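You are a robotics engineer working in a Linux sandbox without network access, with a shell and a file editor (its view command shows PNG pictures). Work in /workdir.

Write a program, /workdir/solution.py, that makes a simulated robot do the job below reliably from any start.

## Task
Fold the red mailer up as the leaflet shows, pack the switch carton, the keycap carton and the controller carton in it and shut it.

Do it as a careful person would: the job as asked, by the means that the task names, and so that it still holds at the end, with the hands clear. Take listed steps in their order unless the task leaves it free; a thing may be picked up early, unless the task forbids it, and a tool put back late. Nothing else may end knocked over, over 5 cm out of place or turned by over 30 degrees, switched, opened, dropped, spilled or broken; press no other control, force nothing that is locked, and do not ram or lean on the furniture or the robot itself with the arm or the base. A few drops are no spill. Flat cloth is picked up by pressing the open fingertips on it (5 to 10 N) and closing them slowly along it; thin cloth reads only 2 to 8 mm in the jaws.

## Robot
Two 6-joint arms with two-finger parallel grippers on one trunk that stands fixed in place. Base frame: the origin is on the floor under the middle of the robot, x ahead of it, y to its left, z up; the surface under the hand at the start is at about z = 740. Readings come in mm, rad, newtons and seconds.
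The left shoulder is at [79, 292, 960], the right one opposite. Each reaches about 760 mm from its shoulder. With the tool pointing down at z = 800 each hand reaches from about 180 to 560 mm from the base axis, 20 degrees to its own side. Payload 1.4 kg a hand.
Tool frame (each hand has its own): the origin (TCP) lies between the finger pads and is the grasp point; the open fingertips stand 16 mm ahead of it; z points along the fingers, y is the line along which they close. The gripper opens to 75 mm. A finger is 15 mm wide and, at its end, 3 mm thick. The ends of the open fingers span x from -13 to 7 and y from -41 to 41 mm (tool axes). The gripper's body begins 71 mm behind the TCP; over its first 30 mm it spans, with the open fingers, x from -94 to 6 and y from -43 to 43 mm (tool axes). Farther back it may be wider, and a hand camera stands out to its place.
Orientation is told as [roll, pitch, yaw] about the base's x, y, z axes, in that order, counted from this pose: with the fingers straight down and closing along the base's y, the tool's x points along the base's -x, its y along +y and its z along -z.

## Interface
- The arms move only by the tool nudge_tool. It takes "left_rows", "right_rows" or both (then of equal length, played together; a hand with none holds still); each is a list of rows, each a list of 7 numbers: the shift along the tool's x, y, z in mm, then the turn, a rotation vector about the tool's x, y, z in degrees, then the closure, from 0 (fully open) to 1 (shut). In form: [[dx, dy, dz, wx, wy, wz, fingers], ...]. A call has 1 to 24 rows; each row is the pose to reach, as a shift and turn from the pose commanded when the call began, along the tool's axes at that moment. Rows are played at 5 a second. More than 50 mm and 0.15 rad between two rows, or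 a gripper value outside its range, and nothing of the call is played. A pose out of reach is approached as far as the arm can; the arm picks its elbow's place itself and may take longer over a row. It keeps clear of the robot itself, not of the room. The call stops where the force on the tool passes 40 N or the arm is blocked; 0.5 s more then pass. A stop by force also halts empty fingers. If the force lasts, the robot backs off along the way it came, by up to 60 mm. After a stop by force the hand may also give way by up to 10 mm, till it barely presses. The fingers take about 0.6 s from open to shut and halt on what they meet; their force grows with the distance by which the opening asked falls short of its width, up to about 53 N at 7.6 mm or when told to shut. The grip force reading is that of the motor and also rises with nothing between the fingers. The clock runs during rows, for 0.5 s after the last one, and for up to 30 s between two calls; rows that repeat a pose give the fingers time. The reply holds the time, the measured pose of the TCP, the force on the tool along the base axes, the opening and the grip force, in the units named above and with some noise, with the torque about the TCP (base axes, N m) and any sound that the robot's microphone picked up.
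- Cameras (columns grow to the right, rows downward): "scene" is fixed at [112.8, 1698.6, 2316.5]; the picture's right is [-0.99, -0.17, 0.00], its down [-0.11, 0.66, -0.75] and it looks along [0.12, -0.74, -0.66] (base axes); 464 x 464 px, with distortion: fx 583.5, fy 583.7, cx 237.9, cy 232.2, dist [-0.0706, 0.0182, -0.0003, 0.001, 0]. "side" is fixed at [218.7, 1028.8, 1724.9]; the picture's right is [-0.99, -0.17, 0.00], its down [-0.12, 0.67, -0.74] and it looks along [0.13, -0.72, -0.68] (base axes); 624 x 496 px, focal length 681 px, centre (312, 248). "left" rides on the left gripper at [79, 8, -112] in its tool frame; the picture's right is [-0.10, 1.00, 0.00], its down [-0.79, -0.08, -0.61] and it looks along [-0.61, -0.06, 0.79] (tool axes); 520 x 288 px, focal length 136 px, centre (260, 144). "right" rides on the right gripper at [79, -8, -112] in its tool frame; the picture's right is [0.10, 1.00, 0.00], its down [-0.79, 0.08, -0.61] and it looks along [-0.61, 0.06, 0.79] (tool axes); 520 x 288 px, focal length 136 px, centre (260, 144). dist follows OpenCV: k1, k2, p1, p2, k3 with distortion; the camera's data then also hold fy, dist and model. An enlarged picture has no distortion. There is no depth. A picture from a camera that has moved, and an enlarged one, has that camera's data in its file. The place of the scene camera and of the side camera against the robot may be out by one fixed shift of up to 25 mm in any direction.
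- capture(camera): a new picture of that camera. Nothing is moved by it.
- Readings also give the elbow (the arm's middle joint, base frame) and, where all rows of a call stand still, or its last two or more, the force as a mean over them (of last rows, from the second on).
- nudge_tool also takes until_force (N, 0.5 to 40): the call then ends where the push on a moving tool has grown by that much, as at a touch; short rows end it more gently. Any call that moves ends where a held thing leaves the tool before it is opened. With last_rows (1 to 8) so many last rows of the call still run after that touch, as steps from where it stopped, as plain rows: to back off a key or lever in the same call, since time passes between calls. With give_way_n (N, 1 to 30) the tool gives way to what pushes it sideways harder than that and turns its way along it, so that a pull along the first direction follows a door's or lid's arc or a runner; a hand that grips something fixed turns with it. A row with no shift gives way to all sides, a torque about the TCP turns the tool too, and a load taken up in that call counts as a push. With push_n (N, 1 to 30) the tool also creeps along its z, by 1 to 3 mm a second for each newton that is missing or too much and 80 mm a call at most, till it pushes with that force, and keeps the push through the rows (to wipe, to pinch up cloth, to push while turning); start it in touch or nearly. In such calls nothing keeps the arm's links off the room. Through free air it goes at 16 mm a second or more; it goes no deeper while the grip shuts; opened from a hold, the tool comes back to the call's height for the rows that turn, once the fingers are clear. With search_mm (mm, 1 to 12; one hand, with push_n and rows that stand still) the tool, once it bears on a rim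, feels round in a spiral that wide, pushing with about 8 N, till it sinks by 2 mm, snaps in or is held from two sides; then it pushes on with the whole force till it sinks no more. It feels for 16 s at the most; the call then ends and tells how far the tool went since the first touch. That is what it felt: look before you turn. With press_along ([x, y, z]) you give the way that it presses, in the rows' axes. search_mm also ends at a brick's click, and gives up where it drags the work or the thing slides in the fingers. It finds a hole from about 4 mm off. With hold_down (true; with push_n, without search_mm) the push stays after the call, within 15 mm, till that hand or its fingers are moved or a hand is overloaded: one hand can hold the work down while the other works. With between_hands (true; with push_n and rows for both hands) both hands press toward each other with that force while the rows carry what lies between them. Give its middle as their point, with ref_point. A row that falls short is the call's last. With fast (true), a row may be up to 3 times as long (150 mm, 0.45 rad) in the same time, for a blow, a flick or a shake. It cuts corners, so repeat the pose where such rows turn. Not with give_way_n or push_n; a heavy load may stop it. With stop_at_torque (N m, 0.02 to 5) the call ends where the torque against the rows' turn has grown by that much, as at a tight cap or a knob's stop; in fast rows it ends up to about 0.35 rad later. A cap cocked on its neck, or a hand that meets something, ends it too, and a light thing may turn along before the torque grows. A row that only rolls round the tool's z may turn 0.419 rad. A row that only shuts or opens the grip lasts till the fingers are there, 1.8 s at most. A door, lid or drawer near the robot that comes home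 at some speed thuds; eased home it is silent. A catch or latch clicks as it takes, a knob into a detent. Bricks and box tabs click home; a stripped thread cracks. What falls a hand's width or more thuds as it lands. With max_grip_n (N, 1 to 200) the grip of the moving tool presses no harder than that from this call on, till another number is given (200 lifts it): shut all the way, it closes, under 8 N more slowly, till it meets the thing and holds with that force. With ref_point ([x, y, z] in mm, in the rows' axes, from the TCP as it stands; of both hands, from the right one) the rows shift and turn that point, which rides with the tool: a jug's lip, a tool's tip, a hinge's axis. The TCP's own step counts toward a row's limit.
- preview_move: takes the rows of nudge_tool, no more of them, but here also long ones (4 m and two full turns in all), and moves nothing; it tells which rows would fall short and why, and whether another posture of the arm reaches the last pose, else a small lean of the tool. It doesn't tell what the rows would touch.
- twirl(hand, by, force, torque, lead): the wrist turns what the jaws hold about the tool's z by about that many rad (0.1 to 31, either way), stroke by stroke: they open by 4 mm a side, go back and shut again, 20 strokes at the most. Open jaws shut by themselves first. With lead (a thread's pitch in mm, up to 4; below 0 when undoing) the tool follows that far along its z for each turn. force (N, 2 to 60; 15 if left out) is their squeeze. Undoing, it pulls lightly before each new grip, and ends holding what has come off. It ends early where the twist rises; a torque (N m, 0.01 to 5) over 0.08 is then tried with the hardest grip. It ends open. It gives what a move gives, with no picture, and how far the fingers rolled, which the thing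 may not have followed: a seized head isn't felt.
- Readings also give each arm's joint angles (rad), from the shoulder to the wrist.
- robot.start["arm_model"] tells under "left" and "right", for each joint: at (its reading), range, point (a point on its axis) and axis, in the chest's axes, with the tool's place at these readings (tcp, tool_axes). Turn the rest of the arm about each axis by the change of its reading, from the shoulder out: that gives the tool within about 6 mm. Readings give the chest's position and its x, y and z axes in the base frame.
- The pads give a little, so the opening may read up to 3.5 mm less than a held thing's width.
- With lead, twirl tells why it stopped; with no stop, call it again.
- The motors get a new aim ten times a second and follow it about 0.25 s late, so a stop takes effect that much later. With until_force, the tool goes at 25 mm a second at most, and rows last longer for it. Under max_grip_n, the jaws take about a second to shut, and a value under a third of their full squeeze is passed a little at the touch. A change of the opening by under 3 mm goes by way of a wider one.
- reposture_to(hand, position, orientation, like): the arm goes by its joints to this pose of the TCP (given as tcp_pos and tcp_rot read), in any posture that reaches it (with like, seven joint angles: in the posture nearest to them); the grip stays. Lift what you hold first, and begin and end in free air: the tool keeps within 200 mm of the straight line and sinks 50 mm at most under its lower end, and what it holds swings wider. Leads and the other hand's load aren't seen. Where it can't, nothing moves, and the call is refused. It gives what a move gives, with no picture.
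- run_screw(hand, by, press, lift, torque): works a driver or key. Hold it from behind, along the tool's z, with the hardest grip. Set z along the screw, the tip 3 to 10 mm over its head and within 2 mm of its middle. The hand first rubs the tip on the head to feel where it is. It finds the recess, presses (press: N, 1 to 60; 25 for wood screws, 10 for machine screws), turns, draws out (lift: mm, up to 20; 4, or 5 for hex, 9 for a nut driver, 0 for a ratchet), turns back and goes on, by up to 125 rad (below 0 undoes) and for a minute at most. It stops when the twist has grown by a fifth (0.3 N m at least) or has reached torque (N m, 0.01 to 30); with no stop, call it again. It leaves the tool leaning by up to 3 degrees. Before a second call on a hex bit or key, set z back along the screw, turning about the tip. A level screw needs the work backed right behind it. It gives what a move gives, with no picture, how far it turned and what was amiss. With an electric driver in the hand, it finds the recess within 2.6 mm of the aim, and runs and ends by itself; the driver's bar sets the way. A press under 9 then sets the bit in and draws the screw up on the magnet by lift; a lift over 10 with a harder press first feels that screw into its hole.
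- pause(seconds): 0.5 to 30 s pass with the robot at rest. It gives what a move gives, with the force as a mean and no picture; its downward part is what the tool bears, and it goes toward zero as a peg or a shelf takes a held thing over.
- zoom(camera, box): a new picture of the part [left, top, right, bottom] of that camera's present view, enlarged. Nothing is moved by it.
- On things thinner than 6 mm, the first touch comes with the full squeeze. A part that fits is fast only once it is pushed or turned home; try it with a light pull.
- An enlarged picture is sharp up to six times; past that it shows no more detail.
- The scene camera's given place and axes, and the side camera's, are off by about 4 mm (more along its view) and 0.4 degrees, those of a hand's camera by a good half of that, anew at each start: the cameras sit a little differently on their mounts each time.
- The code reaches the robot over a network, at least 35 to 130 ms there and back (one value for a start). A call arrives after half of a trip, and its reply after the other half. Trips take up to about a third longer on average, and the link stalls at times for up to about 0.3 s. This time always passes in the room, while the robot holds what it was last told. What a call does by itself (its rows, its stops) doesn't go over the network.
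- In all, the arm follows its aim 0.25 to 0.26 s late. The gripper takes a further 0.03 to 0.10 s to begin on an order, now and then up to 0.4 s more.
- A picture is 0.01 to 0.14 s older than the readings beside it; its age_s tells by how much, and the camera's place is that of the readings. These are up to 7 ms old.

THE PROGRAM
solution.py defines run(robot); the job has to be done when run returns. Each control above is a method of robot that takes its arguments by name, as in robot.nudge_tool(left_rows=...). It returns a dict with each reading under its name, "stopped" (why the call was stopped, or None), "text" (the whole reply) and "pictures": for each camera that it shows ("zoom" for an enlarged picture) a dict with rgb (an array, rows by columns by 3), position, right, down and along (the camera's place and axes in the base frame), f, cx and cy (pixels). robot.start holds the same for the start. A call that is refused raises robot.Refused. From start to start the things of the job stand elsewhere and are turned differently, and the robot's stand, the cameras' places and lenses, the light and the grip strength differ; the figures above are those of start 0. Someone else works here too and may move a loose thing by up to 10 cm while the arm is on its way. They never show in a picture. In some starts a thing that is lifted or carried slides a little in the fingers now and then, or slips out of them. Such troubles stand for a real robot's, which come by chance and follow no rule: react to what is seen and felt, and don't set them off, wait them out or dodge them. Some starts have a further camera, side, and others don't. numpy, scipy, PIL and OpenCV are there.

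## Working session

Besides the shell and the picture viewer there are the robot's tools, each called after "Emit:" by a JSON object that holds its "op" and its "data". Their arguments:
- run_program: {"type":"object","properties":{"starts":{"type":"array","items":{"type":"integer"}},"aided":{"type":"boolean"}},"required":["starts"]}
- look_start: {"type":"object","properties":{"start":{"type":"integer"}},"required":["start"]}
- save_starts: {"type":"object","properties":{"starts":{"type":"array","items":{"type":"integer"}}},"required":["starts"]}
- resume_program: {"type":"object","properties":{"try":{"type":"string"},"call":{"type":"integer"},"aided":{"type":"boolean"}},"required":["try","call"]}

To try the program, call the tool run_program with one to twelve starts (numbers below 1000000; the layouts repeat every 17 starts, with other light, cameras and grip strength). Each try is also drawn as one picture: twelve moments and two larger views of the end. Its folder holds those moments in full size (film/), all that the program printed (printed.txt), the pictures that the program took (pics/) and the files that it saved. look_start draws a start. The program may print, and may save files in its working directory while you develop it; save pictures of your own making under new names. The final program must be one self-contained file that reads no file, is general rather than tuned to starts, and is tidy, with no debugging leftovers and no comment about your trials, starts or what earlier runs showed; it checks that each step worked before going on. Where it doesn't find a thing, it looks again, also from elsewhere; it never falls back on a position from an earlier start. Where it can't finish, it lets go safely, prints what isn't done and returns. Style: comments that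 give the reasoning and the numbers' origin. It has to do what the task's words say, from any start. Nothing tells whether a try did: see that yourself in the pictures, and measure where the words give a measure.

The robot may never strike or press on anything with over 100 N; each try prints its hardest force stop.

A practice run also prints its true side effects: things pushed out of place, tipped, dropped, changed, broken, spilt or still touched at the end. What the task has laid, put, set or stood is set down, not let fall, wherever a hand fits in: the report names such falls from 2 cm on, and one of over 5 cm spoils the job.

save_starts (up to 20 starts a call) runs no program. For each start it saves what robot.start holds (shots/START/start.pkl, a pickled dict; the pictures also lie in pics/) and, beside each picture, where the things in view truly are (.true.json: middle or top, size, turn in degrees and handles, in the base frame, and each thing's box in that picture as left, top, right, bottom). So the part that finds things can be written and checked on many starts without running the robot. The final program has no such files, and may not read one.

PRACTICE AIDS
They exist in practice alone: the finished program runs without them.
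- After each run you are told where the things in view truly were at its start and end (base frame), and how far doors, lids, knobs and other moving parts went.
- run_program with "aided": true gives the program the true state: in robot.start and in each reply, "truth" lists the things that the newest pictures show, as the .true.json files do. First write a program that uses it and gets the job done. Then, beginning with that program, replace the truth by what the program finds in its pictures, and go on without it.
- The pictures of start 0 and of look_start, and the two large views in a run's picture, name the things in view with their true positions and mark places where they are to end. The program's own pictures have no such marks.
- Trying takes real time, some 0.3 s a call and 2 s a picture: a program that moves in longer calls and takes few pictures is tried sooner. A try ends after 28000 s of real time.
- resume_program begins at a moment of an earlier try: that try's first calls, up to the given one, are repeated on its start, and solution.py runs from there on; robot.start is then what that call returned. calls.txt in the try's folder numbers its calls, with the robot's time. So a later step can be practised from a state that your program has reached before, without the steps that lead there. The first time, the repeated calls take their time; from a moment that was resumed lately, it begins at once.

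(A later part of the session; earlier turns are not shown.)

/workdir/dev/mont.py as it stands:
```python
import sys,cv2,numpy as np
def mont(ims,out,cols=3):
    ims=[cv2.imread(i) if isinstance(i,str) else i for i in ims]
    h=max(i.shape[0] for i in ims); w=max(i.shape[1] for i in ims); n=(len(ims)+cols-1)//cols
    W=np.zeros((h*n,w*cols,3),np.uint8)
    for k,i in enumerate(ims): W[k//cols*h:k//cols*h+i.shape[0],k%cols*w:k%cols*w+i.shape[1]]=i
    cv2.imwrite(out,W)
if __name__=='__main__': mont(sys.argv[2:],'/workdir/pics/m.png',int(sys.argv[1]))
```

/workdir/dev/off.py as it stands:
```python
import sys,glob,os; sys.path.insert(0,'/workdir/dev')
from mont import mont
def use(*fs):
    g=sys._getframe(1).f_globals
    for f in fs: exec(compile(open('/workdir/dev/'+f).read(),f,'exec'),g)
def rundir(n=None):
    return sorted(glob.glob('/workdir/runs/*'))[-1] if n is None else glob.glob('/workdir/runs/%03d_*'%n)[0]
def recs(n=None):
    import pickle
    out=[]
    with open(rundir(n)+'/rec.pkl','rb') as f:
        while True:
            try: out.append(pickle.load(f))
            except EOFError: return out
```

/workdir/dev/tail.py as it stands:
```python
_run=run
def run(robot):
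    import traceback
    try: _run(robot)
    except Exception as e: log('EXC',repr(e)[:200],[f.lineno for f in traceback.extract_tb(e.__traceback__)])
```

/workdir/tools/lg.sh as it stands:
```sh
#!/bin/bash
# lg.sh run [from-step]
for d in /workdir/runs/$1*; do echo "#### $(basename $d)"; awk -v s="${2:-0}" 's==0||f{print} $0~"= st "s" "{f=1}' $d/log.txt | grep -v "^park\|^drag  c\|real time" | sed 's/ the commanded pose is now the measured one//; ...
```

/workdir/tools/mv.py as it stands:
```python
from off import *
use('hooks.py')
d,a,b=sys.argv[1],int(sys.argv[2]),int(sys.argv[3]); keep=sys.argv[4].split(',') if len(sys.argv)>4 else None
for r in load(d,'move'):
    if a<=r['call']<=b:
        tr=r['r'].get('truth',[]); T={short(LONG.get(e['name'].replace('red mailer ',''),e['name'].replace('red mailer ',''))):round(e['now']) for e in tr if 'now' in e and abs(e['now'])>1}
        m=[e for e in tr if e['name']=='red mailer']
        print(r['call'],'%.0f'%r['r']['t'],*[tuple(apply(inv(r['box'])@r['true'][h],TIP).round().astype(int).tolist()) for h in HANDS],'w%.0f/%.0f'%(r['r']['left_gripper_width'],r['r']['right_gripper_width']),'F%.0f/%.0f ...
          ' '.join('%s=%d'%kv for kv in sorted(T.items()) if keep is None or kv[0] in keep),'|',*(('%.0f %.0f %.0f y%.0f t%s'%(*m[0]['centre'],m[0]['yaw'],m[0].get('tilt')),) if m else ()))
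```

```bash
cd /workdir; ls runs | tail -20; ls dev; cat tools/tail.py; cat tools/off.py; for d in runs/076* runs/077*; do echo $d; cat $d/log.txt | cut -c1-220; done
```

```text
068_start3
069_start3
070_start3
071_start0
071_start14
071_start16
071_start2
071_start4
071_start7
072_start14
072_start15
072_start2
072_start4
074_start3
075_start14
075_start2
075_start3
075_start7
076_start3
077_start7
a10.py
a11.py
a12.py
a13.py
a2.py
a3.py
a4.py
a5.py
a6.py
a7.py
a8.py
a9.py
arm.py
b1.py
b2.py
b3.py
b4.py
b5.py
c1.py
c2.py
clr.py
d.sh
dry.py
e1.py
e10.py
e11.py
e12.py
e13.py
e14.py
e15.py
e16.py
e17.py
e18.py
e19.py
e2.py
e20.py
e21.py
e22.py
e23.py
e24.py
e25.py
e26.py
e27.py
e28_shut.py
e3.py
e4.py
e5.py
e6.py
e7.py
e8.py
e9.py
fit.py
kin.py
lid.py
m.sh
mk.sh
model.py
mont.py
off.py
rob.py
side.py
steps.py
t.py
tail.py
truth.pkl
v.sh
x.py

_run=run
def run(robot):
    t0=time.time()
    try: _run(robot)
    except Exception as e: log('EXC',repr(e)[:200],[(f.name,f.lineno) for f in traceback.extract_tb(e.__traceback__)])
    log('real time',time.time()-t0,'cpu',time.process_time())
import sys,glob,os,pickle
sys.path.insert(0,'/workdir/dev')
from mont import mont
def use(*fs):
    g=sys._getframe(1).f_globals
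    for f in sorted(glob.glob('/workdir/src/*.py'))+['/workdir/tools/'+f for f in fs]: exec(compile(open(f).read(),f,'exec'),g)
def rundir(n=None):
    return sorted(glob.glob('/workdir/runs/*'))[-1] if n is None else glob.glob('/workdir/runs/%03d_*'%n)[0]
def recs(n=None,kind=None):
    out=[]
    with open(rundir(n)+'/rec.pkl','rb') as f:
        while True:
            try: out.append(pickle.load(f))
            except EOFError: return [r for r in out if kind in(None,r['kind'])]
def load(d,kind=None):
    out=[]
    with open((glob.glob('/workdir/runs/'+d+'*') or [d])[0]+'/rec.pkl' if not os.path.exists('/workdir/runs/'+d) else '/workdir/runs/'+d+'/rec.pkl','rb') as f:
        while True:
            try: out.append(pickle.load(f))
            except EOFError: return [r for r in out if kind in(None,r['kind'])]
runs/076_start3
roll_side right c205 t420 
look  c208 t424 [0.016] @435 11 -89 err 6 -1 -0.4 | front=83/82? back=78/80? ro=50/51 rt=63/40 ri=46/66
real time 165.77 cpu 3.19
runs/077_start7
drag  c109 t135 
look  c112 t138 [0.002] @390 -76 11 err 9 7 1.4 | 
drag  c116 t147 
look  c119 t150 [0.002] @383 -58 -9 err 9 7 1.5 | 
drag  c123 t159 
look  c126 t161 [0.002] @377 -45 -24 err 8 7 1.0 | 
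drag  c130 t171 
look  c133 t173 [0.002] @362 -35 -48 err 8 6 0.6 | 
real time 93.1 cpu 3.2
```

```bash
cd /workdir; tools/lg.sh 075 3
```

```text
#### 075_start14
 > c74 t98 [0.003] @297 -22 -93 err -3 -1 -0.4 | 
lift_back  c86 t138  > c89 t141 [0.003] @292 -19 -95 err -4 -1 0.4 | back=77/78? rw=3/3 [st4] > c96 t151 [0.004] @422 -1 -90 err -4 -2 -0.5 | back=68/78? > c103 t160 [0.012] @446 0 -90 err -4 -2 -0.2 | back=68/78?
start_front  c112 t186  > c115 t190 [0.026] @450 13 -100 err -3 -2 0.4 | front=25/26? back=68/69? rw=6/5 [st5] > c122 t201 [0.012] @428 1 -91 err -3 -2 0.1 | 
raise_front  c127 t220  > c130 t224 [0.019] @427 2 -91 err -4 -2 0.3 | front=71/80? back=67/69? [st6]
raise_back  c135 t242  > c138 t244 [0.01] @427 2 -91 err -4 -1 0.2 | front=71/80? back=79/80? lid=3/1? [st7]
fold_ears right c148 t273  > c151 t276 [0.009] @431 2 -91 err -0 -1 -0.4 | front=74/75? back=78/72? lid=-6/1? rfe=-5/88 rbe=72/81
fold_ears right c157 t295  > c160 t299 [0.008] @430 2 -91 err -1 -1 -0.3 | front=75/75? back=77/72? lid=-5/1? rfe=-0/89 rbe=72/81
fold_ears right c166 t317  > c169 t321 [0.005] @430 2 -91 err -1 -1 -0.3 | front=76/75? back=77/72? lid=-4/1? rfe=79/91 rbe=73/81 [st8]
fold_ears left c179 t350  > c182 t354 [0.025] @428 2 -91 err -3 -1 -0.4 | front=79/76? back=73/70? lid=-4/1? lfe=0/85 lbe=78/83? rfe=79/91 rbe=73/81
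fold_ears left c188 t372  > c191 t376 [0.026] @428 1 -91 err -3 -2 -0.2 | front=83/76? back=72/70? lfe=1/89 lbe=78/83? rfe=79/91
fold_ears left c197 t395  > c200 t399 [0.023] @428 1 -91 err -3 -2 -0.1 | front=86/76? back=73/70? lfe=80/90 lbe=77/83? rfe=79/91 [st9]
square_up  c205 t416  > c208 t419 [0.011] @427 1 -91 err -4 -2 0.0 | front=75/81? back=80/81? lfe=80/90 rfe=79/91 [st10]
roll_side right c222 t455  > c225 t459 [0.008] @428 7 -89 err -2 -1 0.1 | front=87/81? back=77/79? lfe=80/90 ro=46/48 rt=57/36 ri=95/68 rbe=90/81?
roll_side right c239 t501  > c242 t504 [0.007] @431 13 -87 err -3 -2 -0.2 | front=85/81? back=78/80? lfe=80/90 ro=43/44 rt=3/12 ri=86/76 rbe=90/81?
  !! call 254 stopped in row 24 (right hand): the arm was blocked (hand on the other arm); ['the left forearm leant on something, up to 12 N', 'stopped in row 24 (right hand): the arm was blocked (hand on the other arm); the comma
XX roll_side right call 254 Trouble('stopped in row 24 (right hand): the arm was blocked (hand on the other arm);')
withdraw  c260 t553 
XX look  call 266 Trouble('the mailer does not look as expected')
withdraw  c272 t568 

#### 075_start2
 > c80 t102 [0.002] @378 -6 -96 err 3 8 1.2 |  > c87 t112 [0.001] @367 -15 -92 err 3 8 1.2 | 
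lift_back  c99 t154  > c102 t156 [0.004] @361 -12 -93 err 2 7 1.7 | back=76/77? rw=9/7 [st4] > c109 t166 [0.021] @438 1 -90 err 2 10 1.2 | back=69/77?
start_front  c118 t191  > c121 t195 [0.016] @441 11 -99 err 3 9 1.3 | front=25/26? back=68/70? rw=8/7 [st5] > c128 t206 [0.02] @428 2 -90 err 2 9 1.6 | 
raise_front  c133 t226  > c136 t230 [0.026] @428 3 -90 err 3 9 1.8 | front=78/80? back=69/70? [st6]
raise_back  c141 t247  > c144 t249 [0.002] @428 2 -90 err 3 9 1.6 | front=78/80? back=80/81? [st7]
fold_ears right c154 t278  > c157 t282 [0.029] @431 2 -91 err 6 9 1.5 | front=73/74? back=73/70? rfe=-3/89 rbe=75/81
fold_ears right c163 t301  > c166 t304 [0.031] @430 2 -90 err 4 9 1.6 | front=73/74? back=72/70? rfe=-2/89 rbe=75/81?
fold_ears right c172 t323  > c175 t327 [0.031] @431 1 -90 err 5 8 1.6 | front=73/74? back=73/70? rfe=-2/90 rbe=74/81
fold_ears right c181 t346  > c184 t349 [0.031] @430 2 -90 err 4 9 1.6 | front=73/74? back=72/70? rfe=-2/90 rbe=74/81
withdraw  c190 t358 

#### 075_start3
 > c72 t102 [0.003] @297 -7 -90 err 6 -0 -0.2 |  > c79 t113 [0.003] @293 -16 -90 err 6 -1 -0.2 | 
lift_back  c91 t156  > c94 t158 [0.002] @288 -13 -91 err 5 -2 -0.2 | back=77/78? rw=8/7 [st4] > c101 t169 [0.014] @410 -3 -90 err 5 -1 0.3 | back=68/78? > c108 t179 [0.006] @443 -1 -90 err 5 -1 0.1 | back=68/78?
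start_front  c117 t206  > c120 t209 [0.004] @447 10 -99 err 5 -1 0.3 | front=26/27? back=67/69? rw=8/7 [st5] > c127 t220 [0.005] @433 2 -92 err 6 -1 -0.3 | 
raise_front  c132 t241  > c135 t245 [0.008] @433 2 -92 err 6 -1 -0.3 | front=88/81? back=68/69? [st6]
raise_back  c140 t262  > c143 t265 [0.017] @433 2 -92 err 6 -1 -0.4 | front=92/81? back=80/81? [st7]
fold_ears right c153 t295  > c156 t299 [0.011] @433 3 -92 err 6 -0 -0.5 | front=75/76? back=70/70? rfe=-3/87 rbe=81/83
fold_ears right c162 t318  > c165 t322 [0.01] @434 3 -92 err 6 -0 -0.5 | front=75/76? back=70/70? rfe=78/90 rbe=81/83 [st8]
fold_ears left c175 t352  > c178 t356 [0.011] @433 2 -93 err 5 -1 -0.6 | front=79/77? back=72/70? lfe=80/84 lbe=78/81? rfe=78/90 [st9]
square_up  c183 t374  > c186 t378 [0.02] @434 2 -92 err 5 -0 -0.1 | front=76/81? back=80/81? rfe=78/90 [st10]
roll_side right c200 t415  > c203 t419 [0.019] @435 5 -90 err 7 -1 0.4 | front=78/81? back=78/80? ro=50/51 rt=85/37 ri=99/66
  !! call 213 stopped in row 9 (right hand): the force on the tool passed its limit at 40 N (the readings are from after the stop); ['stopped in row 9 (right hand): the force on the tool passed its limit at 40 N (the readings are 
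XX roll_side right call 213 Trouble('stopped in row 9 (right hand): the force on the tool passed its limit at 40 N (the readings are from after the stop); the commanded pose is n
  !! call 214 stopped in row 2 (right hand): the held thing left the tool; ['stopped in row 2 (right hand): the held thing left the tool; the commanded pose is now the measured one']
withdraw  c220 t461  > c223 t462 [0.018] @431 24 -91 err 6 -1 0.3 | front=84/81? back=77/79? ro=50/52 rt=8/22 ri=85/70 > c230 t474 [0.014] @431 3 -89 err 6 -0 0.4 | rt=7/22 ri=84/69
  !! call 242 stopped in row 6 (right hand): the held thing left the tool; ['stopped in row 6 (right hand): the held thing left the tool; the commanded pose is now the measured one']
XX roll_side right call 242 Trouble('stopped in row 6 (right hand): the held thing left the tool;')
withdraw  c249 t518  > c252 t519 [0.029] @419 2 -92 err 6 -1 -0.4 | front=85/81? back=78/80? ro=51/52 rt=8/15 ri=84/76
  !! call 262 stopped in row 7 (right hand): the held thing left the tool; ['stopped in row 7 (right hand): the held thing left the tool; the commanded pose is now the measured one']
XX roll_side right call 262 Trouble('stopped in row 7 (right hand): the held thing left the tool;')
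withdraw  c269 t560 
XX look  call 275 Trouble('the mailer does not look as expected')
withdraw  c281 t578 

#### 075_start7
 > c114 t139 [0.001] @390 -81 16 err 9 7 0.7 |  > c121 t150 [0.002] @381 -68 -0 err 8 7 0.9 |  > c128 t162 [0.002] @373 -57 -13 err 8 7 1.4 |  > c135 t173 [0.002] @365 -48 -29 err 8 7 1.4 |  > c142 t184 [0.002] @351 -39 -43 err 8 
  !! call 151 "right hand out of reach, approached as far as the arm can: row 12 (row 12: the arm would meet the robot's body; short by 9.0 mm and 0.052 rad)"]
XX drag  call 151 Trouble('a hand fell short of its pose')
withdraw  c157 t212  > c160 t213 [0.002] @309 -25 -76 err 7 6 1.0 |  > c167 t224 [0.002] @301 -22 -83 err 8 6 1.1 | 
withdraw  c173 t233 
```

```bash
cd /workdir; cat dev/side.py; grep -n "def \|^#" dev/steps.py | head -60; python3 tools/mv.py 075_start3 184 202 front,back,ro,rt,ri,rfe,rbe; python3 tools/mv.py 076_start3 184 210 front,back,ro,rt,ri,rfe,rbe
```

```text
PIN=((34,-5,3),held(30,17,90))
def rep(g,h,tag): g.zoom(h,[160,60,360,200]); st(g,h,tag)
def square(g,h):
    R=held(35,20,90)
    def F(th,M):
        t=np.radians(th); er=np.array([0,-np.cos(t),np.sin(t)]); et=np.array([0,np.sin(t),np.cos(t)])
        return (HINGE+[50,0,0]+44*er-1.5*et,R,M/44*et,(1,-2.2,16))
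    both(g,h,[((100,-100,90),R),F(58,0)],pin_down(*PIN,20))
    go(g,h,F(75,40),F(85,110),F(92,130)); peek(g); st(g,h,'front')
    def P(b,T,out=0):
        t=np.radians(b); R=rx(np.interp(b,[75,110,140],[-5,12,22]))@held(62,0,90)
        return (on_panel(g,'lid',(92,172,-2.5),back=b,lid=g.fold['lid']+T*2.5)+[out,0,0],R,T*np.array([0,-np.sin(t),np.cos(t)]),(1,0,16))
    go(g,h,F(70,0),((120,-100,80),R),((230,20,110),held(50,5,80)),P(62,0,65),P(62,0),P(75,.4),P(85,.9),P(93,1)); show(g,0,back=90); peek(g); st(g,h,'back')
    go(g,h,P(72,0),P(72,0,65),((230,0,110),held(25,5,50))); g.fold.update(front=82,back=82); peek(g); st(g,h,'squared')
def lift_side(g,h):
    R=held(-8,0,0); c=(1,2.4,14); v=-20
    def E(z,N,D=0):
        p=np.array([93+np.sqrt(121**2-z*z),v,2+z]); d=unit((p-[93,0,1.5])*[1,0,1])
        return (p,R,-N*d+min(1.1,z/35)*np.array([-d[2],0,d[0]])-[0,0,D],c)
    for k in range(4):
        go(g,h,((228,v,50),R),*land((220,v,0),R,1,pt=c,top=20),E(0,2,2),E(0,5,2))
        go(g,h,E(0,5,1),*[E(z,5) for z in(0,1.5,4,8,16,24)]); st(g,h,'caught')
        if np.linalg.norm(g.err(h))<14: break
    go(g,h,*[E(z,N) for z,N in((34,4.5),(45,4.5),(58,4),(70,3.3),(82,2.5),(92,1.5),(100,1))]); rep(g,h,'50')
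    go(g,h,((225,-22,85),held(20,8,0)),((240,-8,25),held(55,26,0)),((225,-8,12),held(55,26,0))); rep(g,h,'off')
def roll_side(g,h):
    s=h[0].upper(); v=-8; R=held(55,26,0)
    def A(th,r=44):
        t=np.radians(th); n=np.array([-np.sin(t),0,np.cos(t)]); return (np.array([93+r*np.cos(t),v,1.5+r*np.sin(t)])-3.5*n,R,2*n-.7*np.array([n[2],0,-n[0]]))
    go(g,h,((180,v,30),R,(-.7,0,.5)),((155,v,36),R,(-1,0,.3)),A(50),A(65),A(80),A(88)); show(g,0,**{'outer'+s:90}); pass
    def J(U,L,Fu):
        U=np.array([U[0],v,U[1]]); L=np.array([L[0],v,L[1]]); d=U-L; w=np.linalg.norm(d); Fl=max(0,(90+np.cross(U-[93,0,1.5],Fu)[1])/L[2])
        return (U,held(np.degrees(np.arctan2(d[2],-d[0])),26,0),Fu,(1,w/2,16),((-Fl,0,0),(1,-w/2,16)),w)
    def K(phi,zl,r=42):
        t=np.radians(phi); n=np.array([-np.cos(t),0,-np.sin(t)]); top=np.array([np.interp(phi,[0,90,180],[93,86,86]),np.interp(phi,[0,90,180],[66,60,60])])
        return J(top+r*np.array([-np.sin(t),np.cos(t)])-np.interp(phi,[45,150],[3.5,1.5])*n[::2],(95,zl),2.6*n)
    go(g,h,J((96,102),(130,50),(-1,0,0)),J((80,101),(113,48),(-1.5,0,-.5)),K(45,42)); pass
    go(g,h,K(70,42),K(90,42)); pass
    go(g,h,K(110,40),K(130,32)); pass
    pass
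    R=held(0,26,0); p=(82,v+6,13)
    go(g,h,K(150,25),(p,R,(-1,0,-4),TIP,25),(p,R,(-1,0,-1.5),TIP,25)); rep(g,h,'low')
    p=(89.6,v+6,14)
    go(g,h,*[(p,R)]*5,grip=1,max_grip_n=20); rep(g,h,'shut'); log(g.r[h+'_gripper_width'],g.r[h+'_grip_force'])
    for D,lean in((10,0),(20,-4),(24,-8),(0,0)):
        go(g,h,(p,held(lean,26,0),(0,0,-D))); rep(g,h,D); log(g.r[h+'_gripper_width'],g.r[h+'_grip_force'])
    go(g,h,(p,R),grip=.65,max_grip_n=200); rep(g,h,'open'); go(g,h,((89.6,v-22,80),R)); g.fold.update({k+s:90 for k in('outer','top','inner')})
    g.arm[h].grip=1
def seat(g,h):
    R=held(10,14,90); p=np.array([89.5,-6,62.])
    go(g,h,((100,-30,105),R),*land(p,R,4,pt=TIP,top=22),(p,R,(0,0,-8)),(p,R,(0,0,-8))); rep(g,h,8)
    go(g,h,(p,R),((89,-12,80),R),((130,-50,110),R)); rep(g,h,'off')
GRAB=(np.array([55,-54,38.]),held(30,4,90))
def grab_front(g,o):
    p,R=GRAB
    go(g,o,(p+[35,-8,75],R,O,TIP,34),(p+[10,-2,28],R),(p,R)); go(g,o,*[(p,R)]*4,grip=1,max_grip_n=30); st(g,o,'grab',g.r[o+'_gripper_width'])
def release_front(g,o):
    p,R=GRAB
    go(g,o,(p,R),(p,R,O,TIP,30),(p+[10,-2,28],R),(p+[35,-8,75],R),max_grip_n=200); g.arm[o].grip=1
def under_flap(g,h):
    p,R=GRAB; T=pose([150,0,5])@pose(O,ry(7))@pose([-150,0,0]); S=held(55,26,0); v=-8
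    both(g,h,[((255,v,50),S),((245,v,15),S)],[(apply(T,p),T[:3,:3]@R)]); peek(g,(0,0,40),230); st(g,h,'tilted')
    go(g,h,((195,v,9),S))
    both(g,h,[((190,v,20),S)],[(p+[0,0,3],R),(p,R,(0,0,-3)),(p+[0,1,0],held(30,0,90),(0,0,-14))]); peek(g,(0,0,40),230); st(g,h,'down')
1:def looks(g,hs=HANDS,**free):
4:def pin_down(p,R,N=19,side=(0,0)): return [(np.add(p,[25,-10,105]),R),(np.add(p,[8,-4,45]),R)]+press(p,R,N,side)
5:def pin_up(p,R): return [(p,R,(0,0,-2),sole(R)),(np.add(p,[0,0,8]),R),(np.add(p,[8,-4,45]),R),(np.add(p,[25,-10,105]),R)]
6:def fold_front(g,h='right'):
8:    def P(th,M,N=0,gap=0):
23:def wing_pinch(g,h,e=40):
27:    def K(f,b,out=0,N=0,T=0,lid=None):
31:def fold_back(g,h='right'):
33:    def P(b,T,out=0):
42:def fold_ears(g,h):
45:        def P(a,F,r=34,z=13):
184 378 (-239, -31, 149) (240, -11, 148) w0/0 F-0/0 rbe=83 rfe=90 | 429 2 741 y-92 t0
187 383 (-55, -57, 36) (254, -9, 48) w34/0 F0/0 back=81 front=81 | 429 2 741 y-92 t0
188 386 (-55, -56, 35) (254, -9, 48) w3/0 F2/-0 back=80 front=87 | 428 4 741 y-90 t0
189 387 (-61, -55, 52) (244, -10, 13) w3/0 F-2/0 back=79 front=81 | 428 6 760 y-90 t9
190 388 (-62, -55, 52) (193, -10, 7) w3/0 F-1/0 back=79 front=81 rbe=83 rfe=90 | 428 6 760 y-90 t9
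191 390 (-61, -54, 33) (190, -8, 18) w3/0 F12/-1 back=78 front=90 rbe=83 rfe=90 ri=6 ro=11 rt=7 | 429 7 742 y-89 t0
192 392 (-61, -54, 33) (98, -9, 42) w3/0 F13/-3 front=90 rbe=87 rfe=90 ri=2 ro=82 rt=3 | 429 8 742 y-89 t0
193 397 (-61, -54, 33) (72, -8, 35) w3/40 F13/3 back=78 front=90 rbe=90 rfe=90 ri=62 ro=88 rt=73 | 428 7 741 y-90 t0
194 399 (-60, -55, 34) (80, -4, 12) w3/25 F15/1 back=79 front=90 rbe=92 rfe=90 ri=98 ro=90 rt=66 | 428 7 741 y-90 t0
195 400 (-61, -55, 33) (88, -3, 12) w3/9 F13/-1 back=79 front=90 rbe=90 rfe=90 ri=116 ro=90 rt=64 | 428 7 741 y-90 t0
196 404 (-61, -55, 33) (88, -6, 9) w3/9 F13/-1 back=80 front=90 rbe=90 rfe=90 ri=118 ro=90 rt=62 | 428 7 742 y-90 t0
197 405 (-61, -55, 33) (88, -6, 9) w3/26 F14/-0 back=80 front=90 rbe=89 rfe=90 ri=110 ro=90 rt=61 | 428 7 742 y-90 t0
198 411 (-61, -55, 33) (83, -5, 64) w3/0 F13/6 front=90 rbe=85 rfe=90 ri=76 ro=51 rt=42 | 427 6 741 y-90 t0
199 412 (-61, -55, 33) (129, -50, 108) w3/0 F15/-1 back=80 front=90 rfe=90 ri=66 ro=51 rt=37 | 427 6 742 y-90 t0
200 415 (-91, -61, 112) (130, -51, 108) w30/0 F-0/-0 front=81 rbe=83 rfe=90 ri=66 ro=51 rt=37 | 428 6 741 y-90 t0
201 419 (-239, -29, 148) (241, -11, 149) w0/0 F0/0 rfe=90 ri=66 ro=51 rt=37 | 428 6 741 y-90 t0
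185 380 (-55, -55, 36) (254, -9, 48) w34/0 F1/-1 back=81 front=82 | 425 0 741 y-91 t0
186 383 (-56, -55, 34) (254, -9, 48) w3/0 F-0/1 back=78 front=86 | 429 2 742 y-89 t0
187 384 (-62, -55, 51) (243, -9, 13) w3/0 F0/0 back=78 front=81 | 428 3 760 y-90 t9
188 385 (-62, -55, 51) (194, -9, 7) w3/0 F-1/1 back=78 front=81 rfe=90 | 428 3 760 y-90 t9
189 387 (-63, -56, 32) (191, -8, 17) w3/0 F13/-2 back=78 front=90 rbe=88 rfe=90 ri=6 ro=12 rt=6 | 428 6 742 y-89 t0
190 389 (-60, -55, 32) (98, -7, 43) w3/0 F14/1 front=91 rbe=88 rfe=90 ri=2 ro=85 rt=3 | 430 13 742 y-88 t0
191 393 (-55, -55, 33) (78, -9, 50) w3/48 F14/-0 front=91 rbe=95 rfe=90 ri=29 ro=90 rt=68 | 429 13 741 y-89 t0
192 394 (-56, -55, 33) (88, -10, 45) w3/33 F14/2 front=91 rbe=89 rfe=90 ri=44 ro=87 rt=75 | 429 13 742 y-89 t0
193 396 (-56, -55, 32) (87, -12, 44) w3/30 F12/2 front=91 rbe=89 rfe=90 ri=55 ro=87 rt=74 | 429 12 741 y-89 t0
194 397 (-56, -55, 32) (87, -12, 42) w3/26 F13/2 front=91 rbe=89 rfe=90 ri=67 ro=88 rt=73 | 429 12 741 y-89 t0
195 398 (-56, -55, 32) (87, -12, 41) w3/25 F14/5 front=91 rbe=89 rfe=90 ri=73 ro=88 rt=72 | 429 12 741 y-89 t0
196 401 (-56, -55, 32) (84, -6, 11) w3/25 F15/5 back=79 front=91 rbe=92 rfe=90 ri=98 ro=90 rt=66 | 429 12 741 y-89 t0
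197 402 (-56, -55, 32) (92, -5, 11) w3/9 F14/-1 back=79 front=91 rbe=90 rfe=90 ri=113 ro=90 rt=67 | 429 12 742 y-89 t0
198 404 (-56, -55, 32) (92, -7, 10) w3/9 F13/9 back=80 front=91 rbe=90 rfe=90 ri=113 ro=90 rt=67 | 429 12 741 y-89 t0
199 405 (-56, -55, 32) (92, -10, 9) w3/9 F13/20 back=80 front=91 rbe=90 rfe=90 ri=114 ro=90 rt=66 | 429 12 741 y-89 t0
200 406 (-56, -55, 32) (92, -12, 7) w3/12 F15/23 back=80 front=91 rbe=90 rfe=90 ri=114 ro=90 rt=66 | 429 12 741 y-89 t0
201 408 (-56, -55, 32) (93, -6, 9) w3/9 F15/-1 back=80 front=91 rbe=90 rfe=90 ri=116 ro=90 rt=64 | 429 12 742 y-89 t0
202 409 (-56, -55, 32) (91, -4, 11) w3/26 F14/-0 back=80 front=91 rbe=89 rfe=89 ri=108 ro=89 rt=61 | 429 12 742 y-89 t0
203 415 (-56, -55, 32) (83, -4, 66) w3/1 F13/8 front=91 rbe=90 rfe=89 ri=75 ro=51 rt=44 | 428 11 741 y-90 t0
204 417 (-56, -55, 32) (130, -50, 109) w3/1 F16/-0 back=80 front=91 rfe=89 ri=66 ro=51 rt=40 | 428 11 742 y-90 t0
205 420 (-90, -62, 112) (130, -51, 108) w30/1 F-1/0 front=82 rbe=88 rfe=89 ri=66 ro=51 rt=40 | 429 12 741 y-89 t0
206 424 (-239, -29, 149) (241, -11, 149) w0/1 F-0/1 rbe=88 rfe=89 ri=66 ro=51 rt=40 | 429 12 741 y-89 t0
```

```bash
cd /workdir; grep -l -i "click" runs/0[3-7]*/log.txt | head -30; for r in $(grep -l -i "click" runs/0[3-7]*/log.txt | tail -6); do echo "## $r"; cut -c1-250 $r | head -40; done
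```

```text
runs/057_start3/log.txt
runs/058_start3/log.txt
runs/060_start3/log.txt
## runs/057_start3/log.txt
  !! None ['heard: click']
6 [92.1, -9.8, 51.6] F [0.1, -0.3, -1.8] back=82.6 front=83.0 fearL=89.1 lid=1.1 bearR=89.4 fearR=89.4 innerR=98.0 wingR=8.4 outerR=89.5 topR=81.2 | 423 -9 741 y-90 t0
12 [103.4, -30.6, 28.2] F [-0.0, -0.3, 0.7] back=82.6 front=83.0 fearL=89.0 lid=0.9 bearR=89.4 fearR=89.4 innerR=98.0 wingR=8.4 outerR=89.5 topR=81.2 | 419 -20 741 y-88 t0
18 [112.2, -47.0, 14.2] F [0.2, -0.3, 0.4] back=82.6 front=83.0 lid=0.8 bearR=89.4 fearR=89.4 innerR=98.0 wingR=8.4 outerR=89.5 topR=81.2 | 416 -29 741 y-86 t0
24 [118.2, -58.1, 4.4] F [0.3, -0.8, -1.5] back=82.6 front=82.9 lid=0.6 bearR=89.4 fearR=89.4 innerR=98.0 wingR=8.4 outerR=89.5 topR=81.2 | 408 -38 742 y-88 t0
30 [119.6, -60.2, 3.5] F [0.8, -1.9, -7.2] back=82.6 front=82.9 lid=0.6 bearR=89.4 fearR=89.4 innerR=98.0 wingR=8.4 outerR=89.5 topR=81.2 | 407 -37 742 y-88 t0
0 [89.2, -4.3, 55.2] F [0.1, -0.5, 3.3] back=82.6 front=82.9 fearL=88.8 bearR=89.4 fearR=89.4 innerR=98.0 wingR=8.4 outerR=89.5 topR=81.2 tuck=-0.8 | 414 -40 742 y-84 t0
off [129.0, -50.1, 110.4] F [0.0, -0.1, -0.1] front=82.9 bearR=89.4 fearR=89.4 innerR=98.0 wingR=8.4 outerR=89.5 topR=81.2 tuck=-0.8 | 414 -40 741 y-84 t0
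== saved seatedR call 213 t 446.8
caught [188.4, -14.2, 23.0] F [-0.5, -0.2, 0.2] back=82.6 front=82.9 bearL=84.4 fearL=88.8 bearR=89.4 fearR=89.4 innerR=98.1 outerR=89.5 topR=81.2 | 414 -40 741 y-84 t0
caught [188.1, -13.7, 23.3] F [-0.5, -0.1, -0.1] back=82.6 front=82.9 bearL=84.4 fearL=88.8 bearR=89.4 fearR=89.4 innerR=98.1 outerR=89.5 topR=81.2 | 414 -40 741 y-84 t0
caught [188.9, -14.2, 23.8] F [-0.6, -0.2, -0.1] back=82.6 front=82.9 bearL=84.4 fearL=88.8 bearR=89.4 fearR=89.4 innerR=98.1 outerR=89.5 topR=81.1 | 414 -40 741 y-84 t0
caught [189.1, -14.8, 22.7] F [-0.6, -0.3, 0.5] back=82.6 front=82.9 bearL=84.3 fearL=88.8 bearR=89.4 fearR=89.4 innerR=98.1 outerR=89.5 topR=81.1 | 414 -40 741 y-84 t0
50 [153.9, -18.7, 98.9] F [0.3, 0.1, 0.3] back=82.6 front=82.9 bearL=84.3 fearL=88.8 bearR=89.4 fearR=89.4 innerR=98.1 outerR=89.5 topR=81.1 | 414 -40 741 y-84 t0
off [225.7, -8.3, 10.7] F [-0.2, 0.4, 0.1] back=82.6 front=82.9 bearL=84.3 fearL=88.8 bearR=89.4 fearR=89.4 innerR=98.1 outerR=89.5 topR=81.1 | 414 -40 741 y-84 t0
low [77.9, -13.9, 6.5] F [0.0, 1.1, -0.0] back=82.4 front=82.9 bearL=88.4 fearL=89.3 topL=0.6 bearR=89.4 fearR=89.4 innerR=98.6 outerR=89.5 | 414 -40 741 y-84 t0
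shut [93.4, -7.8, 10.2] F [-0.1, 0.4, 0.8] back=82.1 front=82.9 bearL=84.8 fearL=89.3 topL=0.6 bearR=89.4 fearR=89.4 innerR=98.6 outerR=89.5 | 414 -41 741 y-85 t0
0.0 0.1
10 [93.6, -16.0, 5.0] F [0.3, 0.5, -8.0] back=82.1 front=82.9 bearL=84.8 fearL=89.3 topL=0.8 bearR=89.4 fearR=89.4 innerR=98.6 outerR=89.5 | 414 -41 741 y-85 t0
0.0 0.6
20 [94.6, -17.3, 3.7] F [0.5, 0.3, -17.7] back=82.0 front=82.9 bearL=84.8 fearL=89.3 topL=0.8 bearR=89.4 fearR=89.4 innerR=98.6 outerR=89.5 | 414 -41 741 y-85 t0
0.0 0.3
24 [92.7, -17.6, 3.7] F [0.6, 0.2, -21.8] back=82.0 front=82.9 bearL=84.8 fearL=89.3 topL=0.8 bearR=89.4 fearR=89.4 innerR=98.6 outerR=89.5 | 414 -41 741 y-85 t0
0.0 0.0
0 [93.5, -10.2, 8.6] F [-0.5, 0.6, 0.8] back=82.0 front=82.8 bearL=84.8 fearL=89.3 topL=0.8 bearR=89.5 fearR=89.4 innerR=98.6 outerR=89.5 | 414 -41 741 y-85 t0
0.0 0.0
open [93.7, -8.7, 9.8] F [-0.2, 0.4, 0.8] back=82.0 front=82.8 bearL=84.8 fearL=89.3 topL=0.8 bearR=89.5 fearR=89.4 innerR=98.6 outerR=89.5 | 414 -41 741 y-85 t0
done [129.9, -49.2, 111.5] F [0.0, 0.2, -0.7] back=82.1 front=82.8 wingL=-1.4 lid=-1.5 bearR=89.5 fearR=89.4 innerR=98.6 wingR=8.3 outerR=89.5 topR=80.6 tuck=-0.8 | 414 -40 741 y-85 t0
6 [92.7, -13.1, 45.7] F [0.1, -0.2, 0.3] front=82.8 bearL=84.8 fearL=89.3 wingL=-1.5 topL=0.8 lid=-1.5 fearR=89.4 innerR=98.6 topR=80.6 | 415 -40 744 y-85 t2
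12 [100.6, -30.5, 28.0] F [0.0, -0.2, 0.8] front=82.8 bearL=84.8 fearL=89.3 wingL=-1.5 topL=0.8 lid=-1.5 wingR=8.3 topR=80.6 tuck=-0.8 | 414 -40 741 y-86 t0
18 [109.0, -47.1, 13.4] F [0.1, -0.3, 0.8] front=82.8 bearL=84.8 fearL=89.3 topL=0.8 lid=-1.5 innerR=98.6 wingR=8.3 topR=80.6 tuck=-0.8 | 414 -40 741 y-86 t0
24 [114.1, -57.9, 4.5] F [0.2, -0.7, -1.5] front=82.8 bearL=84.8 fearL=89.3 lid=-1.5 innerR=98.6 wingR=8.3 topR=80.6 tuck=-0.8 | 414 -40 742 y-86 t0
30 [114.2, -60.5, 3.2] F [0.8, -1.7, -7.1] front=82.8 bearL=84.8 fearL=89.3 lid=-1.5 innerR=98.6 wingR=8.3 topR=80.6 tuck=-0.8 | 414 -40 742 y-86 t0
0 [87.1, 0.2, 57.9] F [0.2, -0.5, 2.6] front=82.8 bearL=84.8 fearL=89.2 wingL=-1.5 lid=-1.5 innerR=98.6 wingR=8.3 topR=80.6 | 417 -38 742 y-88 t0
off [128.6, -49.4, 110.1] F [0.1, -0.1, 0.1] back=82.1 front=82.8 fearL=89.2 lid=-1.5 bearR=89.5 fearR=89.4 innerR=98.6 wingR=8.3 outerR=89.5 topR=80.6 tuck=-0.8 | 417 -38 742 y-88 t0
look l [422.3, -42.6] -87.68 {'front': 83, 'back': 80} 249 0.6 0.26 T: front=82.8 fearL=89.2 bearR=89.5 fearR=89.4 innerR=98.6 wingR=8.3 outerR=89.5 topR=80.6 | 417 -38 742 y-88 t0
look r [421.8, -37.6] -87.26 {'front': 69, 'back': 80} 179 0.45 0.45 T: front=82.8 fearL=89.2 bearR=89.5 fearR=89.4 innerR=98.6 wingR=8.3 outerR=89.5 topR=80.6 | 417 -38 742 y-88 t0
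== saved sides call 265 t 516.5
## runs/058_start3/log.txt
  !! None ['heard: click']
8 [90.3, -9.7, 61.1] F [0.0, 0.5, -8.3] back=82.6 front=83.0 bearL=84.7 fearL=89.3 bearR=89.4 fearR=89.4 innerR=98.5 wingR=8.4 outerR=89.5 topR=80.7 | 426 1 741 y-91 t0
off [129.8, -49.9, 108.9] F [0.2, -0.3, 0.8] back=82.6 front=83.0 bearL=84.7 fearL=89.3 fearR=89.4 innerR=98.5 wingR=8.4 outerR=89.5 topR=80.7 | 426 1 741 y-91 t0
look l [431.6, 0.6] -90.62 {'front': 82, 'back': 83} 278 0.69 0.18 T: bearL=84.7 fearL=89.3 fearR=89.4 innerR=98.5 wingR=8.4 outerR=89.5 topR=80.7 | 426 0 741 y-91 t0
look r [433.4, 1.3] -90.74 {'front': 82, 'back': 83} 179 0.47 0.23 T: bearL=84.7 fearL=89.3 fearR=89.4 innerR=98.5 wingR=8.4 outerR=89.5 topR=80.7 | 426 0 741 y-91 t0
== saved seatedR call 207 t 450.3
caught [208.7, -20.0, 23.8] F [-4.1, 0.1, -0.2] back=82.6 front=83.0 fearL=89.2 innerL=5.7 outerL=4.9 topL=6.1 lid=1.2 fearR=89.4 innerR=98.5 outerR=89.5 topR=80.7 | 426 0 741 y-91 t0
50 [154.0, -18.9, 99.3] F [0.2, 0.1, 0.1] back=82.6 front=83.0 bearL=84.7 fearL=89.2 innerR=98.5 outerR=89.5 topR=80.7 | 426 0 741 y-91 t0
off [225.1, -8.7, 11.2] F [-0.2, 0.4, 0.1] back=82.6 front=83.0 fearL=89.2 lid=1.2 innerR=98.5 wingR=8.4 outerR=89.5 topR=80.6 | 426 0 741 y-91 t0
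== saved liftedL call 214 t 467.4
low [78.4, -10.1, 6.0] F [0.3, 0.1, 1.3] back=82.6 front=83.0 bearL=84.5 fearL=90.8 lid=1.2 innerR=98.6 outerR=89.5 topR=80.6 | 426 0 741 y-91 t0
shut [91.4, -4.0, 12.1] F [0.1, -0.0, 0.7] back=82.5 front=83.0 bearL=88.7 fearL=88.6 innerR=98.6 outerR=89.5 topR=80.6 | 427 0 741 y-91 t0
1.8 57.1
10 [89.6, -5.7, 10.8] F [0.4, -0.3, -8.7] back=82.5 front=83.2 bearL=89.0 fearL=89.1 innerR=98.6 outerR=89.5 topR=80.6 | 427 1 741 y-91 t0
2.1 24.1
20 [87.7, -8.7, 8.9] F [0.8, 0.2, -18.4] back=83.0 front=84.0 bearL=93.4 fearL=92.8 innerR=98.6 outerR=89.5 topR=80.6 | 427 1 741 y-91 t0
2.8 22.3
24 [87.0, -8.7, 8.9] F [1.0, 0.5, -22.5] back=83.9 front=84.5 bearL=94.1 fearL=92.5 innerR=98.6 outerR=89.5 topR=80.6 | 427 0 741 y-91 t0
4.0 24.4
0 [90.0, -3.7, 10.2] F [0.1, -0.5, 1.8] back=83.6 front=84.9 bearL=90.7 fearL=90.4 innerR=98.6 outerR=89.5 topR=80.6 | 427 0 741 y-91 t0
2.6 15.1
open [89.8, -3.4, 11.0] F [0.1, -0.4, 1.4] back=83.6 front=84.9 bearL=84.8 fearL=89.3 innerR=98.6 outerR=89.5 topR=80.6 | 427 0 741 y-91 t0
8 [92.9, -17.7, 49.1] F [0.3, -0.4, -3.7] back=83.6 front=85.7 bearL=84.8 fearL=88.2 innerR=98.6 outerR=89.5 topR=80.6 | 427 1 741 y-91 t0
off [129.6, -50.4, 110.5] F [0.0, 0.1, -0.3] back=83.6 front=85.8 bearL=84.8 fearL=88.4 lid=1.2 bearR=89.4 innerR=98.6 wingR=8.4 outerR=89.5 topR=80.6 | 427 1 741 y-91 t0
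look l [433.3, -2.9] -90.4 {'front': 83, 'back': 83} 219 0.58 0.27 T: bearL=84.8 fearL=88.4 bearR=89.4 innerR=98.6 wingR=8.4 outerR=89.5 topR=80.6 | 427 1 741 y-91 t0
look r [430.0, 6.9] -89.4 {'front': 72, 'back': 82} 145 0.36 0.41 T: bearL=84.8 fearL=88.4 bearR=89.4 innerR=98.6 wingR=8.4 outerR=89.5 topR=80.6 | 427 1 741 y-91 t0
== saved sides call 242 t 501.3
## runs/060_start3/log.txt
grab 3.0 [55.9, -54.4, 36.0] F [0.3, -0.4, 1.2] back=82.5 front=86.6 fearL=89.2 lid=0.7 innerR=98.6 wingR=8.4 outerR=89.5 topR=80.6 | 431 -2 742 y-93 t0
tilted [245.9, -8.7, 14.3] F [-0.5, 0.3, -0.1] back=82.5 front=86.5 lid=0.7 fearR=89.4 innerR=98.6 wingR=8.4 outerR=89.5 topR=80.6 | 428 -5 762 y-93 t7
down [190.5, -9.5, 18.5] F [-0.4, 0.6, -0.0] back=82.5 front=90.3 bearL=84.6 fearL=89.2 innerL=5.1 outerL=9.7 topL=5.7 fearR=89.5 innerR=98.6 outerR=89.6 topR=80.6 | 428 -6 741 y-93 t0
== saved liftedL call 214 t 463.5
low [72.3, -3.7, 14.2] F [0.3, 0.7, -1.8] back=83.3 front=90.9 bearL=89.5 fearL=89.5 innerL=73.7 outerL=89.8 topL=89.1 bearR=89.4 innerR=98.6 outerR=89.6 topR=80.6 | 429 -10 741 y-93 t0
shut [80.2, -3.5, 13.9] F [1.5, 0.1, 0.7] front=91.0 bearL=89.5 fearL=89.5 innerL=108.9 outerL=89.9 topL=71.2 bearR=89.4 innerR=98.6 outerR=89.6 topR=80.6 | 429 -10 742 y-93 t0
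9.4 22.5
10 [80.7, -5.3, 12.9] F [1.3, 0.2, -9.3] front=91.0 bearL=89.5 fearL=89.5 innerL=108.8 outerL=89.9 topL=71.3 bearR=89.4 innerR=98.6 outerR=89.6 topR=80.5 | 429 -10 741 y-93 t0
9.2 21.7
20 [80.0, -8.8, 11.6] F [1.3, 0.9, -19.7] front=91.0 bearL=89.9 fearL=89.8 innerL=104.8 outerL=90.4 topL=75.5 bearR=89.4 innerR=98.6 outerR=89.6 topR=80.5 | 429 -10 741 y-93 t0
9.2 21.9
  !! None ['heard: click']
24 [79.0, -9.2, 11.3] F [1.5, 1.0, -23.5] back=83.3 front=91.0 bearL=90.0 fearL=89.9 innerL=100.4 outerL=90.4 topL=80.0 bearR=89.4 innerR=98.6 outerR=89.6 topR=80.5 | 429 -10 741 y-93 t0
9.6 25.1
0 [80.6, -3.2, 13.5] F [1.2, 0.0, 0.7] back=83.3 front=91.0 bearL=89.4 fearL=89.5 innerL=100.3 outerL=89.7 topL=80.1 bearR=89.4 innerR=98.6 outerR=89.6 topR=80.5 | 429 -10 741 y-93 t0
8.9 21.7
open [85.4, -4.5, 13.0] F [0.7, -0.0, 0.6] front=91.0 bearL=89.4 fearL=89.5 innerL=99.5 outerL=89.6 topL=79.6 bearR=89.4 innerR=98.6 outerR=89.6 topR=80.5 | 429 -9 742 y-93 t0
8 [91.7, -11.7, 57.6] F [-0.0, 0.2, -7.0] back=83.3 front=91.0 bearL=89.5 fearL=89.5 innerL=100.6 outerL=89.9 topL=78.6 innerR=98.6 outerR=89.6 topR=80.5 | 428 -8 741 y-92 t0
off [128.8, -48.6, 110.5] F [0.1, -0.2, 0.1] back=83.3 front=91.0 fearL=89.5 innerL=100.6 outerL=89.6 topL=78.6 bearR=89.4 innerR=98.6 outerR=89.6 topR=80.5 | 428 -8 742 y-92 t0
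look l [433.1, -7.4] -92.19 {'front': 85, 'back': 83} 239 0.62 0.24 T: bearL=89.4 fearL=89.5 innerL=100.6 outerL=89.6 topL=78.6 bearR=89.4 innerR=98.6 wingR=8.3 outerR=89.6 topR=80.5 | 427 -7 741 y-93 t0
look r [432.0, -5.3] -93.31 {'front': 86, 'back': 83} 198 0.49 0.28 T: bearL=89.4 fearL=89.5 innerL=100.6 outerL=89.6 topL=78.6 bearR=89.4 innerR=98.6 wingR=8.3 outerR=89.6 topR=80.5 | 427 -7 741 y-93 t0
== saved sides call 242 t 497.8
```

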